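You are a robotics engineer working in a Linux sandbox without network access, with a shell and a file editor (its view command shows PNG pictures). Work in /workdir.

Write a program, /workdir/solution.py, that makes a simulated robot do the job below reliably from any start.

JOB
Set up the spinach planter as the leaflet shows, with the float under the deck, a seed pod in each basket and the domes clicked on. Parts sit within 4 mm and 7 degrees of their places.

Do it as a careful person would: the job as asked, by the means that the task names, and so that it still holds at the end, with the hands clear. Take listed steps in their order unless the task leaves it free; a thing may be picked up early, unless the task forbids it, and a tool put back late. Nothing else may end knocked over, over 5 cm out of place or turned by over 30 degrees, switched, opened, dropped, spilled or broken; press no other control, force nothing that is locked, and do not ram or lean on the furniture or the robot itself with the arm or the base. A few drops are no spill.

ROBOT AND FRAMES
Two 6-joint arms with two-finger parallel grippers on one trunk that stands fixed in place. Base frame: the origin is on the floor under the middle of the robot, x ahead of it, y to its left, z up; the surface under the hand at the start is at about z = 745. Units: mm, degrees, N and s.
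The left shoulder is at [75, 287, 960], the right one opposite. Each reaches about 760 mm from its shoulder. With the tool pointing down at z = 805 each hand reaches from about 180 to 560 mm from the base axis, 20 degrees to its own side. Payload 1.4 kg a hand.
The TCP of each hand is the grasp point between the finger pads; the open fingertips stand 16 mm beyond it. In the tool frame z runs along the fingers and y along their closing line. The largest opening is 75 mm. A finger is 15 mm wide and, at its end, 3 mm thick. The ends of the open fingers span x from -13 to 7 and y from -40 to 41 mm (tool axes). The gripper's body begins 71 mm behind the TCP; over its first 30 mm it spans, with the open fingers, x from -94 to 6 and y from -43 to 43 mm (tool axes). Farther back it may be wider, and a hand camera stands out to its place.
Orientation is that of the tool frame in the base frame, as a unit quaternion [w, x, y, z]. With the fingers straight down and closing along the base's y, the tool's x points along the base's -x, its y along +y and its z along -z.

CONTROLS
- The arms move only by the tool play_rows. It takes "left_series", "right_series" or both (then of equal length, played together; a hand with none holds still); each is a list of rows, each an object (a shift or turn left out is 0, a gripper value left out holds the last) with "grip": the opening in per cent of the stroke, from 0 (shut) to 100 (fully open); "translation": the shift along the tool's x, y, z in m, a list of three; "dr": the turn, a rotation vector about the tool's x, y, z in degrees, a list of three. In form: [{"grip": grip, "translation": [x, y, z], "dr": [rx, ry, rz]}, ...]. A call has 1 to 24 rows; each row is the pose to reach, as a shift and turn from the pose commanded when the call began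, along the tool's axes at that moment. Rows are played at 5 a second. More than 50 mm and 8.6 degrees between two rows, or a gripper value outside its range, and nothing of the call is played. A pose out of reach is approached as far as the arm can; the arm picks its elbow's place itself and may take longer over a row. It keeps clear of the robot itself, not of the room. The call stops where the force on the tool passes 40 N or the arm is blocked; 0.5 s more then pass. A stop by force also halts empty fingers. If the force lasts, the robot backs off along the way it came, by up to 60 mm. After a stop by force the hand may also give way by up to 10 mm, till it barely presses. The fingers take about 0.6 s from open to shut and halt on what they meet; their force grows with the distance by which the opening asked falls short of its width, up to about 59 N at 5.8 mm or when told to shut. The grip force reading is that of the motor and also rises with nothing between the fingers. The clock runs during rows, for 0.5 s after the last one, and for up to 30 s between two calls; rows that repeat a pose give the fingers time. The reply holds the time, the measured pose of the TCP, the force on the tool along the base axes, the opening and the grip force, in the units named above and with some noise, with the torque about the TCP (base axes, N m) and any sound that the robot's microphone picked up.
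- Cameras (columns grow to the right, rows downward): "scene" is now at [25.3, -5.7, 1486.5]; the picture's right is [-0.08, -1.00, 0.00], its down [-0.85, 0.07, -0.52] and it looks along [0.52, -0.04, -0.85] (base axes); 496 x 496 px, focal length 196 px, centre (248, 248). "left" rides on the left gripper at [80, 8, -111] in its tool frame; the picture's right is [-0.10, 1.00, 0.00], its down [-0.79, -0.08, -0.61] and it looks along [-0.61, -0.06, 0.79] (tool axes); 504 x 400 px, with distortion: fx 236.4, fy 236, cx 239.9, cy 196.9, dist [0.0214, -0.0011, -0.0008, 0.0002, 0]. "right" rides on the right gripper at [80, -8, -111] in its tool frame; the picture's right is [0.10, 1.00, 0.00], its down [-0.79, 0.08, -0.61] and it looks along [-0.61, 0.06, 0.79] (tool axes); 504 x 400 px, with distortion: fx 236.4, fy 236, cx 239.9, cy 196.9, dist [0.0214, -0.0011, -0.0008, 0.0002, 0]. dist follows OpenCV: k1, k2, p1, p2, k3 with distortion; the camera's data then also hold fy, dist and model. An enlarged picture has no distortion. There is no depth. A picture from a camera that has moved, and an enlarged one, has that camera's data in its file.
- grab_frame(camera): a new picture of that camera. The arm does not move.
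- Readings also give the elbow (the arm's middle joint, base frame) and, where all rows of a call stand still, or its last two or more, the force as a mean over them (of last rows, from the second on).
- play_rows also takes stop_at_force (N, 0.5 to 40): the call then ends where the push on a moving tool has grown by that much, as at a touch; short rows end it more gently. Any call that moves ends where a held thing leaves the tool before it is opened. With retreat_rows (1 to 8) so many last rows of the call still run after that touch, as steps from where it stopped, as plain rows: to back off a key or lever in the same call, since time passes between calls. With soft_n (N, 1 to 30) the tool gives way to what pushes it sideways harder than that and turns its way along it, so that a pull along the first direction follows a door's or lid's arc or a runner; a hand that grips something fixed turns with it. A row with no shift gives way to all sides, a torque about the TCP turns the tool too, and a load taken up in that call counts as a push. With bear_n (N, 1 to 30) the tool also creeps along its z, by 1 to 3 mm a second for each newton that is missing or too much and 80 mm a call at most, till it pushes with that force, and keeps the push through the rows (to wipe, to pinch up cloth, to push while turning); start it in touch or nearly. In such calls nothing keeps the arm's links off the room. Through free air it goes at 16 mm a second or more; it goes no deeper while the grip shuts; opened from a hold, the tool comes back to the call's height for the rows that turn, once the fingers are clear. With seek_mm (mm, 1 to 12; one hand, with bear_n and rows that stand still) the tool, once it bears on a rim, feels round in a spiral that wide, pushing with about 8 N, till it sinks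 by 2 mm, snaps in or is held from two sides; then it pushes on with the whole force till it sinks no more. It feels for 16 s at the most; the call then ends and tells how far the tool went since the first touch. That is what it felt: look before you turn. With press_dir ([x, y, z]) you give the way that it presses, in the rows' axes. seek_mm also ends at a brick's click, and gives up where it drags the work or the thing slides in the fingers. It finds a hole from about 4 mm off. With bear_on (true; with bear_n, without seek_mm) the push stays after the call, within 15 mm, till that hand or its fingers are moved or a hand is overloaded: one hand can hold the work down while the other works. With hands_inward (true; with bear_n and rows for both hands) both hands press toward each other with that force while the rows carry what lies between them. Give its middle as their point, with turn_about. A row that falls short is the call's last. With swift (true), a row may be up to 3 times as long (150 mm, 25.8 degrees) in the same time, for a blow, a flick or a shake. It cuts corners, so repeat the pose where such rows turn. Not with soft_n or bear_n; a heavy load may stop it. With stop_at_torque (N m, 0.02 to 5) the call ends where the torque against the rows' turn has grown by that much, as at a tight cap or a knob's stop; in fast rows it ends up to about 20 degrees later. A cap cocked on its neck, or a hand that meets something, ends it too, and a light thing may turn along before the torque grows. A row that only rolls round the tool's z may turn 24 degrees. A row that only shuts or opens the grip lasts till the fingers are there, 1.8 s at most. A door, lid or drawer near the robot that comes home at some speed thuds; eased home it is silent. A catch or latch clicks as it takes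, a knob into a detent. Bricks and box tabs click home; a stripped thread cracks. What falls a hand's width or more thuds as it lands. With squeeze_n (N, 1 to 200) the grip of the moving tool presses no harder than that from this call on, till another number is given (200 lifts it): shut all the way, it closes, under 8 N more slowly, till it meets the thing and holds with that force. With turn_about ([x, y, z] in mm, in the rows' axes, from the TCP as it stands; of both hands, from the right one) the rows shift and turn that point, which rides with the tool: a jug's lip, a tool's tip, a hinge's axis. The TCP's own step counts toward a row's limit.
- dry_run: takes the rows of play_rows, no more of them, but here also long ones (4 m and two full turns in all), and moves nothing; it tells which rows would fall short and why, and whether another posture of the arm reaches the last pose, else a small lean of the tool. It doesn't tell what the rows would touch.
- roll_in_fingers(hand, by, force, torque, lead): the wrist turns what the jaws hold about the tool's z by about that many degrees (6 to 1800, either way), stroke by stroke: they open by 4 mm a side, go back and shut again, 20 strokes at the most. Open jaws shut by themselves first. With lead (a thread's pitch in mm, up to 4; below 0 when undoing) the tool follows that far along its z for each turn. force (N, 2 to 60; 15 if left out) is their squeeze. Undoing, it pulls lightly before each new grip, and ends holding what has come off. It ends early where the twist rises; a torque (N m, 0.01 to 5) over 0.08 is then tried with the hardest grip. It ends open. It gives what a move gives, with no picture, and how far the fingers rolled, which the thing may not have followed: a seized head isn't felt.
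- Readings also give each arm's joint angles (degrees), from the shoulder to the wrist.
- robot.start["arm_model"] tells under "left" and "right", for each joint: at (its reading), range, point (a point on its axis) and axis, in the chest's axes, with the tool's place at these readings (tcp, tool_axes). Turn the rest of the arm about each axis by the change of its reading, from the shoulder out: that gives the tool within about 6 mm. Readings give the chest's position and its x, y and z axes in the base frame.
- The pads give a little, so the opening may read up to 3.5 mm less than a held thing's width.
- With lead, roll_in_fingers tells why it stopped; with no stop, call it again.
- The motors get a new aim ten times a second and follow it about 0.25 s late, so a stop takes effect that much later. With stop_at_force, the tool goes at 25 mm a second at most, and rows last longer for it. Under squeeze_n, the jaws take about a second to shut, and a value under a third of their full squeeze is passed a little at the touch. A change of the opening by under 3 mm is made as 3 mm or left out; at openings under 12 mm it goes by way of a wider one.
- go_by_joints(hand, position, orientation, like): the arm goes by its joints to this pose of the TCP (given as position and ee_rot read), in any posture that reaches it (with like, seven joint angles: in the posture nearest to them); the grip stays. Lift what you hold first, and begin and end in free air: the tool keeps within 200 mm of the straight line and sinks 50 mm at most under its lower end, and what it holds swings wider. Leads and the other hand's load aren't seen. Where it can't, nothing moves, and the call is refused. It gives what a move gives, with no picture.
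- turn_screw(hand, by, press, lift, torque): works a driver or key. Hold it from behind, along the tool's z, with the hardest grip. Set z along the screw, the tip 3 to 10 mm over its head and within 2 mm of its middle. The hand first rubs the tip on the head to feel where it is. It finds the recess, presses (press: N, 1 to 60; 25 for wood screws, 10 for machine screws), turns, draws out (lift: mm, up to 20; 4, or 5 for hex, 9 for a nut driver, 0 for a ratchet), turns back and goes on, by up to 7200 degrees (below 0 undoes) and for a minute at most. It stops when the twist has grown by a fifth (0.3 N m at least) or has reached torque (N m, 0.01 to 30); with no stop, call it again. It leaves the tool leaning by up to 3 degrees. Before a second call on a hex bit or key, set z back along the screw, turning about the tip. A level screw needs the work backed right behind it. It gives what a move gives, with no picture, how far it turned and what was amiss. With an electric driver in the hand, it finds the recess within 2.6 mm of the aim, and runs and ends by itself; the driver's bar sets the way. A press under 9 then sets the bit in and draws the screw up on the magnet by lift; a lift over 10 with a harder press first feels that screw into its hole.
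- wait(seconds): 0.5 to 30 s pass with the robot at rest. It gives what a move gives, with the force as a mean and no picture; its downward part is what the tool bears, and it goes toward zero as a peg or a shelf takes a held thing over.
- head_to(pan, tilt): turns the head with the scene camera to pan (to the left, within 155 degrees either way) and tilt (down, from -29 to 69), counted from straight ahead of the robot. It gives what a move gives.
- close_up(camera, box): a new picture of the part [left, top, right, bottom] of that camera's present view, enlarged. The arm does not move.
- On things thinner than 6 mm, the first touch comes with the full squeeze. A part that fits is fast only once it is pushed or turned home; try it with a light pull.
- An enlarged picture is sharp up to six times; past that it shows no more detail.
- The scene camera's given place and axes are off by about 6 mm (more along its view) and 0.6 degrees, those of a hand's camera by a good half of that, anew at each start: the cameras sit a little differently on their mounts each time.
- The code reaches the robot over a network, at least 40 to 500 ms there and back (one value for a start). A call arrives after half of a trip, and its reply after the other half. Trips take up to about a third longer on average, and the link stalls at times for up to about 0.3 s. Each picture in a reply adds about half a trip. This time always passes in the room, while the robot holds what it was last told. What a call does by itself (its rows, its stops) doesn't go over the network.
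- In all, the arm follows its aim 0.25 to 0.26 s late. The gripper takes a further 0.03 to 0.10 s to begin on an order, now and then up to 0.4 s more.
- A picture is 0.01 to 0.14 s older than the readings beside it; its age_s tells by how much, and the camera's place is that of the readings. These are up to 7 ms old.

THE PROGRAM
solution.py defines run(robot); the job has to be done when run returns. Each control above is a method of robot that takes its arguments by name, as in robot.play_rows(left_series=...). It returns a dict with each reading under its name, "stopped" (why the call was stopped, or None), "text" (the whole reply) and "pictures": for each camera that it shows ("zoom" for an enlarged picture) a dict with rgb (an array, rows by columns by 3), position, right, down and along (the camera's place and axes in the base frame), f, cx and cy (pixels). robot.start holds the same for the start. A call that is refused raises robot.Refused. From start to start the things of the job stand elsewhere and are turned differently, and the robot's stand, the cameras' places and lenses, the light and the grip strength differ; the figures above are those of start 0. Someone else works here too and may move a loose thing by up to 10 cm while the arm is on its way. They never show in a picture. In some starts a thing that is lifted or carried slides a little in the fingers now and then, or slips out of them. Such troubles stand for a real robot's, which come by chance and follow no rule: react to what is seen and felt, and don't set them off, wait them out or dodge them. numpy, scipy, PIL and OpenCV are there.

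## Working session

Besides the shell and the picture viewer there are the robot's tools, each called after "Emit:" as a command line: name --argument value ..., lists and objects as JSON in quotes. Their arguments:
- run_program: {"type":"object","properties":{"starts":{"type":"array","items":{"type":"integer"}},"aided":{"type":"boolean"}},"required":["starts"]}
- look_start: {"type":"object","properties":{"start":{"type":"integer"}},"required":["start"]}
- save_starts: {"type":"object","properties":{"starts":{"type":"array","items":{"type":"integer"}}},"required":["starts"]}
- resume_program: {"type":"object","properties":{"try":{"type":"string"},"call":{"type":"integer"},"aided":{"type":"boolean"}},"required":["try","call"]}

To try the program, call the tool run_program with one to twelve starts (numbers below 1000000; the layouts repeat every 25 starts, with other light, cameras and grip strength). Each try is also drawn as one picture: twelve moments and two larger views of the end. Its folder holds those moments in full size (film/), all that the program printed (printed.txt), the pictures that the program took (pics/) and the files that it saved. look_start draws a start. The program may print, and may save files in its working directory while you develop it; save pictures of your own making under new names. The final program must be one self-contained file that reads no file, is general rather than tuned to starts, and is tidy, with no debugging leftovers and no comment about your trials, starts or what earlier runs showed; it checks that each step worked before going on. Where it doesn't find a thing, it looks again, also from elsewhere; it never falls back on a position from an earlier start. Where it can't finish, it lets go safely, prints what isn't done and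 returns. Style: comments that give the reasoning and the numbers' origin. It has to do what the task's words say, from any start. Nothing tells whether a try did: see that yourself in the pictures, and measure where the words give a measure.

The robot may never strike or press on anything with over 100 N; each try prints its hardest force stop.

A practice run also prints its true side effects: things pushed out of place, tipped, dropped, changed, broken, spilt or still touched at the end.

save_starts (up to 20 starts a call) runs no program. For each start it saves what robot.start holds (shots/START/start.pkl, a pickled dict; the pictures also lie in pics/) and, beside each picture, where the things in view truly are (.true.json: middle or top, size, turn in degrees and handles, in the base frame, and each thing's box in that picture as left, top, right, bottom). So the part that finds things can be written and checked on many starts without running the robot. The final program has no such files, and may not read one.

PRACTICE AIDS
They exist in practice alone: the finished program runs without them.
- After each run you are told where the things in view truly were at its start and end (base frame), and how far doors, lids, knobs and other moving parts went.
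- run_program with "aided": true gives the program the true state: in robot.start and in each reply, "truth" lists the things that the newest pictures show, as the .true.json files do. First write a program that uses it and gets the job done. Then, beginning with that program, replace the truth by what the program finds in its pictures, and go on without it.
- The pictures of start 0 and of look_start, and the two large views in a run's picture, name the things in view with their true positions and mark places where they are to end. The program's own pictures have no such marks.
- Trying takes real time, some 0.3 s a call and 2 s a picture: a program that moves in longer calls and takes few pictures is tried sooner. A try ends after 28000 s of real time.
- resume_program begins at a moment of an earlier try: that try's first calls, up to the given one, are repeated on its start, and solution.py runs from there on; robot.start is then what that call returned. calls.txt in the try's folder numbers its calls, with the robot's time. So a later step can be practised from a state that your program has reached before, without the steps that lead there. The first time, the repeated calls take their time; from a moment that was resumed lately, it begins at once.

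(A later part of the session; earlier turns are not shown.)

```bash
cd /workdir && ls -la . src dev runs && wc -l src/* dev/* && cat build.sh resume.sh
```

```text
.:
total 140
drwxr-xr-x 10 agent agent  4096 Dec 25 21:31 .
drwxr-xr-x 22 root  root   4096 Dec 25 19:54 ..
drwxr-xr-x  2 agent agent  4096 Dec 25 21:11 __pycache__
-rwxr-xr-x  1 agent agent   374 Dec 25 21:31 build.sh
drwxr-xr-x  2 agent agent  4096 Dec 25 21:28 dev
drwxr-xr-x  2 agent agent  4096 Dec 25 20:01 pics
-rwxr-xr-x  1 agent agent   367 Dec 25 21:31 resume.sh
drwxr-xr-x 22 agent agent  4096 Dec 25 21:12 runs
drwxr-xr-x 15 agent agent  4096 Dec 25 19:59 shots
-rw-r--r--  1 agent agent 88150 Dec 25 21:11 solution.py
drwxr-xr-x  2 agent agent  4096 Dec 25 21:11 src
drwxr-xr-x  2 agent agent  4096 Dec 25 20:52 src_old
drwxr-xr-x  3 agent agent  4096 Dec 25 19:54 start0

dev:
total 88
drwxr-xr-x  2 agent agent 4096 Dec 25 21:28 .
drwxr-xr-x 10 agent agent 4096 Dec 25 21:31 ..
-rw-r--r--  1 agent agent 1632 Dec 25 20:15 base.py
-rw-r--r--  1 agent agent 2908 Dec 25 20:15 calib0.py
-rw-r--r--  1 agent agent 2284 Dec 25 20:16 calib1.py
-rw-r--r--  1 agent agent 2711 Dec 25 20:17 calib2.py
-rw-r--r--  1 agent agent 2967 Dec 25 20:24 common.py
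-rw-r--r--  1 agent agent  785 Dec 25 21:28 data.py
-rw-r--r--  1 agent agent 2858 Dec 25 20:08 exp_collect.py
-rw-r--r--  1 agent agent 1439 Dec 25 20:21 exp_fine.py
-rw-r--r--  1 agent agent 2270 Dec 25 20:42 exp_press.py
-rw-r--r--  1 agent agent 2197 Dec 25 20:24 exp_shapes.py
-rw-r--r--  1 agent agent 1313 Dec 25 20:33 exp_survey.py
-rw-r--r--  1 agent agent 5557 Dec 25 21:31 harness.py
-rw-r--r--  1 agent agent 1828 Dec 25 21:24 kept.py
-rw-r--r--  1 agent agent  238 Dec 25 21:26 kept0.py
-rw-r--r--  1 agent agent  758 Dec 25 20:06 kin0.py
-rw-r--r--  1 agent agent  946 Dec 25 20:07 logs.py
-rw-r--r--  1 agent agent 3808 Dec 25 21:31 mock.py
-rw-r--r--  1 agent agent 1755 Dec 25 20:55 t.py
-rw-r--r--  1 agent agent 1062 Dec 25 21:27 t2.py

runs:
total 88
drwxr-xr-x 22 agent agent 4096 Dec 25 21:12 .
drwxr-xr-x 10 agent agent 4096 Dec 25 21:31 ..
drwxr-xr-x  3 agent agent 4096 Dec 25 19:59 002_start1
drwxr-xr-x  4 agent agent 4096 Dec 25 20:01 003_start1
drwxr-xr-x  4 agent agent 4096 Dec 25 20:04 004_start1
drwxr-xr-x  4 agent agent 4096 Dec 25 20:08 005_start1
drwxr-xr-x  4 agent agent 4096 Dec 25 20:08 005_start5
drwxr-xr-x  4 agent agent 4096 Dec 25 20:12 006_start1
drwxr-xr-x  4 agent agent 4096 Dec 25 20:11 006_start5
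drwxr-xr-x  4 agent agent 4096 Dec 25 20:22 007_start10
drwxr-xr-x  4 agent agent 4096 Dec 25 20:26 008_start5
drwxr-xr-x  4 agent agent 4096 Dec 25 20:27 008_start7
drwxr-xr-x  4 agent agent 4096 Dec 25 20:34 009_start106
drwxr-xr-x  4 agent agent 4096 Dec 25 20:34 009_start134
drwxr-xr-x  4 agent agent 4096 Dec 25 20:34 009_start161
drwxr-xr-x  4 agent agent 4096 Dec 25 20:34 009_start27
drwxr-xr-x  4 agent agent 4096 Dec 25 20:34 009_start53
drwxr-xr-x  4 agent agent 4096 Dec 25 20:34 009_start79
drwxr-xr-x  4 agent agent 4096 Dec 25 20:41 010_start0
drwxr-xr-x  4 agent agent 4096 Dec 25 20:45 011_start0
drwxr-xr-x  4 agent agent 4096 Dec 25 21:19 012_start0
drwxr-xr-x  4 agent agent 4096 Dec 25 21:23 012_start10

src:
total 116
drwxr-xr-x  2 agent agent  4096 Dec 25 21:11 .
drwxr-xr-x 10 agent agent  4096 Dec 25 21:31 ..
-rw-r--r--  1 agent agent  5046 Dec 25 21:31 10_geometry.py
-rw-r--r--  1 agent agent 13741 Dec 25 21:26 20_vision.py
-rw-r--r--  1 agent agent 13645 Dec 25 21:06 30_shapes.py
-rw-r--r--  1 agent agent 15049 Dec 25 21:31 40_arm.py
-rw-r--r--  1 agent agent 14780 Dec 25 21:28 50_scene.py
-rw-r--r--  1 agent agent  9378 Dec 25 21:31 60_plan.py
-rw-r--r--  1 agent agent 21918 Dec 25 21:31 70_job.py
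   149 src/10_geometry.py
   276 src/20_vision.py
   262 src/30_shapes.py
   265 src/40_arm.py
   266 src/50_scene.py
   176 src/60_plan.py
   358 src/70_job.py
    31 dev/base.py
    52 dev/calib0.py
    40 dev/calib1.py
    43 dev/calib2.py
    44 dev/common.py
    15 dev/data.py
    55 dev/exp_collect.py
    25 dev/exp_fine.py
    37 dev/exp_press.py
    32 dev/exp_shapes.py
    23 dev/exp_survey.py
    91 dev/harness.py
    26 dev/kept.py
     5 dev/kept0.py
    15 dev/kin0.py
    19 dev/logs.py
    62 dev/mock.py
    23 dev/t.py
    12 dev/t2.py
  2402 total
#!/bin/bash
# build.sh exp.py  -> dev build with an experiment's run(); build.sh dev -> full program with log; build.sh final
cd /workdir
case $1 in
 final) cat src/*.py | grep -v '# dev$' > solution.py;;
 dev) cat src/*.py dev/harness.py > solution.py;;
 *) cat src/*.py dev/harness.py "$@" > solution.py;;
esac
python3 -m py_compile solution.py && wc -l solution.py; date
#!/bin/bash
# resume.sh RUN K [extra.py] -> dev build that goes on from checkpoint K of that run; prints the call number
cd /workdir
cat src/*.py dev/harness.py $3 > solution.py
python3 - <<P
import pickle,base64
b=open('runs/$1/state%02d.pkl'%$2,'rb').read(); print('call',pickle.loads(b)['n'])
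open('solution.py','a').write('\n_STATE = %r\n'%base64.b64encode(b))
P
```

```bash
cd /workdir && cat src/10_geometry.py src/20_vision.py
```

```text
from collections import namedtuple
from functools import lru_cache
from itertools import combinations, product

import cv2
import numpy as np
from scipy.spatial import ConvexHull
from scipy.spatial.distance import cdist
from scipy.spatial.transform import Rotation

# ---------------------------------------------------------------------------
# Rigid geometry. A pose is a 4 x 4 matrix; lengths are mm, angles degrees.
# ---------------------------------------------------------------------------
X, Y, Z = np.eye(3)
HANDS = ("left", "right")
OTHER = {"left": "right", "right": "left"}
SIDE = {"left": 1.0, "right": -1.0}


def vec(*values):
    return np.array(values, float)


def norm(v):
    return float(np.linalg.norm(v))


def unit(v):
    return np.asarray(v, float) / max(norm(v), 1e-12)


def turn(rotvec):
    """Rotation matrix of a rotation vector in degrees."""
    return cv2.Rodrigues(np.radians(np.asarray(rotvec, float)))[0]


def rotvec(R):
    return Rotation.from_matrix(R[:3, :3]).as_rotvec(degrees=True)


def angle(a, b):
    return float(np.degrees(np.arctan2(norm(np.cross(a, b)), np.dot(a, b))))


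def swing(a, b):
    """The least rotation that takes direction a to direction b."""
    axis = np.cross(a, b)
    if norm(axis) < 1e-9:
        axis = np.cross(a, X if abs(a[0]) < 0.9 else Y)
    return turn(unit(axis) * angle(a, b))


def pose(p=(0, 0, 0), R=None):
    T = np.eye(4)
    T[:3, 3] = p
    if R is not None:
        T[:3, :3] = R
    return T


def inv(T):
    return pose(-T[:3, :3].T @ T[:3, 3], T[:3, :3].T)


def apply(T, points):
    return np.asarray(points, float) @ T[:3, :3].T + T[:3, 3]


def shifted(T, d):
    T = T.copy()
    T[..., :3, 3] += d
    return T


def backed(T, mm):
    """A tool pose drawn back along its fingers."""
    return shifted(T, -mm * T[..., :3, 2])


def nudged(T, step):
    """T shifted by step[:3] and turned about its own origin by step[3:], in base axes."""
    return pose(T[:3, 3] + step[:3], turn(step[3:]) @ T[:3, :3])


def gap(A, B):
    """The step that nudges pose A to pose B."""
    return np.r_[B[:3, 3] - A[:3, 3], rotvec(B[:3, :3] @ A[:3, :3].T)]


def heading(v):
    return float(np.degrees(np.arctan2(v[1], v[0])))


def tool_axes(yaw, lean=0.0):
    """Fingers down, then leant about their closing line so that they point towards `yaw`."""
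    return turn(Z * yaw) @ turn(Y * -lean) @ np.diag([-1.0, 1.0, -1.0])


# ---------------------------------------------------------------------------
# Arm kinematics, read off robot.start["arm_model"]. Both arms are described
# alike by six angles: base yaw, shoulder, elbow, wrist pitch, wrist yaw, roll.
# ---------------------------------------------------------------------------
BASE = {hand: vec(60, 300 * SIDE[hand], 960) for hand in HANDS}
SHOULDER_OUT, UPPER_ARM = 20.0, 264.0
FOREARM, FOREARM_BEND = float(np.hypot(245, 60)), float(np.degrees(np.arctan2(60, 245)))
WRIST, HAND_LENGTH, TCP_OFFSET = 74.0, 166.3, 44.0
LOWEST = vec(-140, -80, 16, -88, -88, -118)
HIGHEST = vec(140, 118, 175, 88, 88, 118)


def links(hand, q):
    """The frames after each of the six joints, and last the tool's pose."""
    frames = [pose(BASE[hand], turn(Z * q[0]))]
    for offset, spin in (((SHOULDER_OUT, 0, 0), Y * q[1]), ((0, 0, UPPER_ARM), Y * q[2]),
                         ((-60, 0, 245), Y * q[3]), ((0, 0, WRIST), X * q[4]),
                         ((0, 0, 0), Z * q[5]), ((TCP_OFFSET, 0, HAND_LENGTH), Z * 0)):
        frames.append(frames[-1] @ pose(offset, turn(spin)))
    return frames


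def forward(hand, q):
    return links(hand, q)[-1]


def inverse(hand, T):
    """The joint angles (elbow up) for one tool pose or an array of them; NaN where the arm is too short."""
    wrist = T[..., :3, 3] - TCP_OFFSET * T[..., :3, 0] - HAND_LENGTH * T[..., :3, 2] - BASE[hand]
    yaw = np.arctan2(wrist[..., 1], wrist[..., 0])
    c, s = np.cos(yaw)[..., None], np.sin(yaw)[..., None]
    ahead, aside = c * T[..., 0, :3] + s * T[..., 1, :3], c * T[..., 1, :3] - s * T[..., 0, :3]
    pitch = np.arctan2(ahead[..., 2], T[..., 2, 2]) % (2 * np.pi)
    out = np.hypot(wrist[..., 0], wrist[..., 1]) - SHOULDER_OUT - WRIST * np.sin(pitch)
    up = wrist[..., 2] - WRIST * np.cos(pitch)
    c = (out ** 2 + up ** 2 - UPPER_ARM ** 2 - FOREARM ** 2) / (2 * UPPER_ARM * FOREARM)
    bend = np.arccos(np.where(abs(c) <= 1, c, np.nan))
    shoulder = np.arctan2(out, up) - np.arctan2(FOREARM * np.sin(bend), UPPER_ARM + FOREARM * c)
    elbow = bend + np.radians(FOREARM_BEND)
    side, roll = -np.arcsin(np.clip(aside[..., 2], -1, 1)), np.arctan2(aside[..., 0], aside[..., 1])
    return np.degrees(np.stack([yaw, shoulder, elbow, pitch - shoulder - elbow, side, roll], -1))


def slack(q):
    """How many degrees the nearest joint is from the end of its range."""
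    return np.nan_to_num(np.minimum(q - LOWEST, HIGHEST - q).min(-1), nan=-99.0)


def tool_of(reply, hand):
    w, x, y, z = reply[hand + "_ee_rot"]
    return pose(reply[hand + "_position"], Rotation.from_quat([x, y, z, w]).as_matrix())


# ---------------------------------------------------------------------------
# Pictures, and the fitting of a known shape to the edges in them
# ---------------------------------------------------------------------------
class View:
    """One picture with its lens and the pose of its camera."""

    def __init__(self, picture):
        self.rgb = picture["rgb"]
        self.smooth = cv2.GaussianBlur(self.rgb.astype(np.float32), (0, 0), 0.6)
        self.size = vec(self.rgb.shape[1], self.rgb.shape[0])
        self.f = vec(picture["f"], picture.get("fy", picture["f"]))
        self.centre = vec(picture["cx"], picture["cy"]) - 0.5  # to OpenCV's pixel centres
        self.dist = np.asarray(picture.get("dist", np.zeros(5)), float)
        u, _, vt = np.linalg.svd(np.column_stack([picture["right"], picture["down"], picture["along"]]))
        self.given = pose(picture["position"], u @ vt)
        self.pose = self.given.copy()
        self.blockers = []  # solids that hide what lies behind them
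        self.fingers = []   # solids against which no edge is trusted, before or behind

    @property
    def eye(self):
        return self.pose[:3, 3]

    def lens(self, points):
        """Pixels of points given in the camera's own frame."""
        p = points[..., :2] / np.maximum(points[..., 2:], 1.0)
        if self.dist.any():
            k1, k2, p1, p2, _ = self.dist
            x, y = np.clip(p[..., 0], -2, 2), np.clip(p[..., 1], -2, 2)
            r2 = x * x + y * y
            s = 1 + k1 * r2 + k2 * r2 * r2
            p = np.stack([x * s + 2 * p1 * x * y + p2 * (r2 + 2 * x * x),
                          y * s + p1 * (r2 + 2 * y * y) + 2 * p2 * x * y], -1)
        return p * self.f + self.centre

    def project(self, points):
        return self.lens(apply(inv(self.pose), points))

    def ray(self, pixel):
        p = (np.asarray(pixel, float) - self.centre) / self.f
        p = p / (1 + self.dist[0] * (p * p).sum(-1, keepdims=True))
        d = np.concatenate([p, np.ones_like(p[..., :1])], -1) @ self.pose[:3, :3].T
        return d / np.linalg.norm(d, axis=-1, keepdims=True)

    def on_plane(self, pixel, z):
        d = self.ray(pixel)
        return self.eye + d * ((z - self.eye[2]) / d[..., 2:])

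    def within(self, pixels, margin=3):
        return ((pixels > margin) & (pixels < self.size - 1 - margin)).all(-1)

    def scale(self, point):
        """Pixels per mm at a point."""
        return self.f[0] / max((point - self.eye) @ self.pose[:3, 2], 20.0)

    def silhouette(self, solids, size=None, corner=0):
        """The pixels that some solids cover, in the whole picture or in a window of it."""
        mask = np.zeros((self.size if size is None else size)[::-1].astype(int), np.uint8)
        for solid in solids:
            local = apply(inv(self.pose), solid.points)
            if local[:, 2].max() > 20:
                pixels = np.clip(self.lens(local) - corner, -4000, 4000)
                cv2.fillConvexPoly(mask, cv2.convexHull(np.round(8 * pixels).astype(np.int32)), 1, shift=3)
        return mask

    def colours(self, pixels):
        flat = pixels.reshape(len(pixels), -1, 2).astype(np.float32)
        out = cv2.remap(self.smooth, flat, None, cv2.INTER_LINEAR, borderMode=cv2.BORDER_REPLICATE)
        return out.reshape(pixels.shape[:-1] + (3,))


class Solid:
    """The convex hull of some points: used for hiding and for keeping clear."""

    def __init__(self, points, planes=None):
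        self.points = np.asarray(points, float)
        self.planes = np.unique(ConvexHull(self.points).equations.round(4), axis=0) if planes is None else planes

    def at(self, T):
        normals = self.planes[:, :3] @ T[:3, :3].T
        return Solid(apply(T, self.points), np.column_stack([normals, self.planes[:, 3] - normals @ T[:3, 3]]))

    def hides(self, eye, points):
        start = self.planes[:, :3] @ eye + self.planes[:, 3]
        rate = (points - eye) @ self.planes[:, :3].T
        t = -start / np.where(abs(rate) < 1e-9, 1e-9, rate)
        enters = np.where(rate < 0, t, 0.0).max(-1)
        leaves = np.where(rate >= 0, t, 1.0).min(-1)
        return (enters < leaves) & (enters < 1 - 1.5 / np.linalg.norm(points - eye, axis=-1))


def box(xs, ys, zs):
    return Solid(list(product(xs, ys, zs)))


class Room:
    """Solids that are to be kept clear of. What moves among them is described by balls (x, y, z, radius)."""

    def __init__(self, solids):
        self.planes = np.float32(np.vstack([solid.planes for solid in solids]))
        self.firsts = np.cumsum([0] + [len(solid.planes) for solid in solids[:-1]])

    def gaps(self, balls):
        """For each solid, its distance from the nearest ball."""
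        heights = self.planes[:, :3] @ np.float32(balls[:, :3].T) + self.planes[:, 3:]
        return (np.maximum.reduceat(heights, self.firsts) - balls[:, 3]).min(1)


# A tone is a mix of log colours, so that the strength of the light drops out of a step in it.
# It is higher on the part's side of an edge than on the other side.
WHITE = vec(-0.5, 0.0, 1.5)   # white plastic has the blue that wood, deck and shadow lack
GREEN = vec(-2.0, 3.0, -1.0)
RED = vec(1.5, -1.5, 0.0)
DARK = vec(-1.0, -0.3, 0.3)
PALE = vec(-2.5, 1.5, 1.0)    # a clear dome or steel, against the orange of the wood
ANY = vec(0, 0, 0)            # an edge whose brighter side is not known


def logs(rgb):
    return np.log(rgb + 12.0)


def strength(tones, inner, outer):
    """How well steps from one colour to another suit their edges' tones."""
    step, tones = logs(inner) - logs(outer), tones[:, None]
    return np.where(tones.any(-1), (step * tones).sum(-1), np.abs(step).mean(-1))


def edges(points, tangents, outward, tone, weight=1.0):
    """Edge samples as rows of: point, tangent, direction away from the part, tone, weight."""
    columns = [np.broadcast_to(c, (len(points), 3)) for c in (points, tangents, outward, tone)]
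    return np.column_stack(columns + [np.full(len(points), weight)])


def line(a, b, outward, tone, step=6.0, weight=1.0):
    a, b = vec(*a), vec(*b)
    n = max(int(norm(b - a) / step), 2)
    return edges(a + (b - a) * ((np.arange(n) + 0.5) / n)[:, None], unit(b - a), outward, tone, weight)


def circle(centre, radius, tone, side=1.0, n=24, weight=1.0):
    """A level circle; side is 1 where the part lies inside it and -1 for a hole."""
    a = np.arange(n) * 2 * np.pi / n
    out = np.column_stack([np.cos(a), np.sin(a), 0 * a])
    return edges(vec(*centre) + radius * out, np.cross(Z, out), side * out, tone, weight)


def rectangle(half_x, half_y, z, tone, side=1.0, trim=2.0):
    """Four level lines; the short ones are sampled more densely so that they count enough."""
    rows = []
    for s in (-1, 1):
        rows.append(line((s * half_x, trim - half_y, z), (s * half_x, half_y - trim, z), s * side * X, tone, 8))
        rows.append(line((trim - half_x, s * half_y, z), (half_x - trim, s * half_y, z), s * side * Y, tone, 4))
    return np.vstack(rows)


class Trace:
    """The edges of a shape at pose T that a view can show."""

    def __init__(self, view, shape, T):
        rows = shape.outline(apply(inv(T), view.eye))
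        world = apply(T, rows[:, :3])
        local = apply(inv(view.pose), world)
        keep = view.within(view.lens(local)) & (local[:, 2] > 20)
        for solid in view.blockers:
            keep &= ~solid.hides(view.eye, world)
        for solid in view.fingers:
            keep &= ~solid.hides(view.eye, 3 * world - 2 * view.eye)
        rows, local = rows[keep], local[keep]
        R = view.pose[:3, :3].T @ T[:3, :3]
        self.view, self.points, self.tones, self.weights = view, rows[:, :3], rows[:, 9:12], rows[:, 12]
        self.pixels = view.lens(local)
        along = view.lens(local + 0.5 * rows[:, 3:6] @ R.T) - self.pixels
        along /= np.maximum(np.linalg.norm(along, axis=1, keepdims=True), 1e-9)
        across = np.column_stack([-along[:, 1], along[:, 0]])
        out = view.lens(local + 0.5 * rows[:, 6:9] @ R.T) - self.pixels
        self.along, self.normals = along, across * np.sign((across * out).sum(1, keepdims=True) + 1e-12)

    def score(self, shifts, width=1.5):
        """The edges' mean contrast (-1 to 1) when the trace is moved by each of these pixel shifts."""
        at = self.pixels[:, None] + shifts
        off = width * self.normals[:, None]
        s = np.tanh(strength(self.tones, self.view.colours(at - off), self.view.colours(at + off)) / 0.4)
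        return (self.weights @ (s * self.view.within(at, 1))) / max(self.weights.sum(), 1e-9)

    def search(self, reach):
        """For each edge sample, the offset to the best step along its normal and whether there is one."""
        s = np.arange(-reach - 2.5, reach + 2.6, 0.5)
        at = self.pixels[:, None] + s[:, None] * self.normals[:, None]
        rgb = sum(self.view.colours(at + k * self.along[:, None]) for k in (-1.0, 0.0, 1.0)) / 3
        inner, outer, s = rgb[:, :-5], rgb[:, 5:], (s[:-5] + s[5:]) / 2
        steps = strength(self.tones, inner, outer)
        peak = np.zeros_like(steps, bool)
        peak[:, 2:-2] = (steps[:, 2:-2] >= steps[:, 1:-3]) & (steps[:, 2:-2] > steps[:, 3:-1])
        merit = peak * np.sqrt(np.maximum(steps, 0)) * np.exp(-0.5 * (s / (reach + 1)) ** 2)
        best = np.clip(merit.argmax(1), 2, len(s) - 3)
        i = np.arange(len(best))
        # The log tone picks the step; the plain colours place it, as blur mixes them evenly.
        change = ((inner - outer) * (inner - outer)[i, best][:, None]).sum(-1)
        near = best[:, None] + np.arange(-1, 2)
        top = near[i, change[i[:, None], near].argmax(1)]
        a, b, c = change[i, top - 1], change[i, top], change[i, top + 1]
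        offset = s[top] + 0.5 * np.clip(0.5 * (c - a) / np.maximum(2 * b - a - c, 1e-6), -1, 1)
        return offset, (merit[i, best] > 0) & (steps[i, best] > 0.07)


def spread(mm, degrees):
    """The information matrix of a pose known to these standard deviations (numbers or triples)."""
    return np.diag(1 / np.r_[np.broadcast_to(mm, 3), np.broadcast_to(degrees, 3)].astype(float) ** 2)


def spread_about(pivot, T, mm, degrees):
    """The same for pose T, where the deviations are those of the frame `pivot` along its own axes."""
    A = np.kron(np.eye(2), pivot[:3, :3].T)
    A[:3, 3:] = pivot[:3, :3].T @ np.radians(np.cross(np.eye(3), pivot[:3, 3] - T[:3, 3])).T
    return A.T @ spread(mm, degrees) @ A


class Fit:
    """The pose of a shape that best explains the edges in a view, near an expected pose.

    prior is the information matrix of `expected`. After the fit, `seen` is the information that
    the picture alone gave, `support` the share of the edges in view that were found, and
    `surprise` the squared distance from what was expected, in standard deviations.
    """

    def __init__(self, view, shape, expected, prior, start=None, reaches=(6, 4, 2.5, 2)):
        self.pose = T = expected if start is None else start
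        self.seen, self.support, self.count, self.surprise = np.zeros((6, 6)), 0.0, 0, 0.0
        # A seventh unknown widens the whole outline, as glare or an error of 0.1 mm in a size would.
        held = np.pad(prior, (0, 1))
        held[6, 6] = 1 / (0.3 ** 2 + (0.1 * view.scale(T[:3, 3])) ** 2)
        for reach in reaches:
            trace = Trace(view, shape, T)
            if len(trace.points) < 6:
                return
            offset, found = trace.search(reach)
            arm = trace.points @ T[:3, :3].T
            J = ((view.project(T[:3, 3] + arm + 0.05 * np.eye(3)[:, None]) - trace.pixels) * trace.normals).sum(-1).T / 0.05
            J = np.column_stack([J, np.radians(np.cross(arm, J)), np.ones(len(J))])
            # Neighbouring samples err alike, so they count as 40 independent ones at most.
            weight = found * trace.weights * min(1.0, 40 / max(found @ trace.weights, 1)) / (0.3 + 0.1 * reach) ** 2
            step, pull = np.zeros(7), np.r_[gap(T, expected), 0]
            for width in (reach, reach / 2, reach / 3, reach / 3):
                w = weight / (1 + ((offset - J @ step) / width) ** 2) ** 2
                H = J.T @ (J * w[:, None])
                step = np.linalg.solve(H + held, J.T @ (w * offset) + held @ pull)
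            T = nudged(T, step[:6])
        good = found & (abs(offset - J @ step) < 1.0)
        self.pose, self.count, self.support = T, int(good.sum()), float(trace.weights @ good / trace.weights.sum())
        self.seen = H[:6, :6] - np.outer(H[6, :6], H[6, :6]) / (H + held)[6, 6]
        self.surprise = float((step - pull) @ held @ (step - pull))


def slide(view, shape, T, radius, step=1.5):
    """T moved across the view to where its outline has the most contrast, and that contrast."""
    trace = Trace(view, shape, T)
    if len(trace.points) < 6:
        return T, 0.0
    k = np.arange(-int(radius / step), int(radius / step) + 1) * step
    shifts = np.array([(u, v) for u in k for v in k if np.hypot(u, v) <= radius])
    score = trace.score(shifts, max(1.5, step))
    best = (score - 0.05 * ((shifts / radius) ** 2).sum(1)).argmax()
    middle = trace.pixels.mean(0)
    R = swing(view.ray(middle), view.ray(middle + shifts[best]))
    return pose(view.eye + R @ (T[:3, 3] - view.eye), R @ T[:3, :3]), float(score[best])


def scan(view, shape, T, shifts):
    """The contrast of a shape's outline when it is moved from T by each of these 3-D shifts."""
    rows = shape.outline(apply(inv(T), view.eye))
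    inner, outer = (view.project(apply(T, rows[:, :3] + side * rows[:, 6:9])[:, None] + shifts) for side in (-2.5, 2.5))
    steps = strength(rows[:, 9:12], view.colours(inner), view.colours(outer))
    return (np.tanh(steps / 0.2) * view.within(outer)).mean(0)
```

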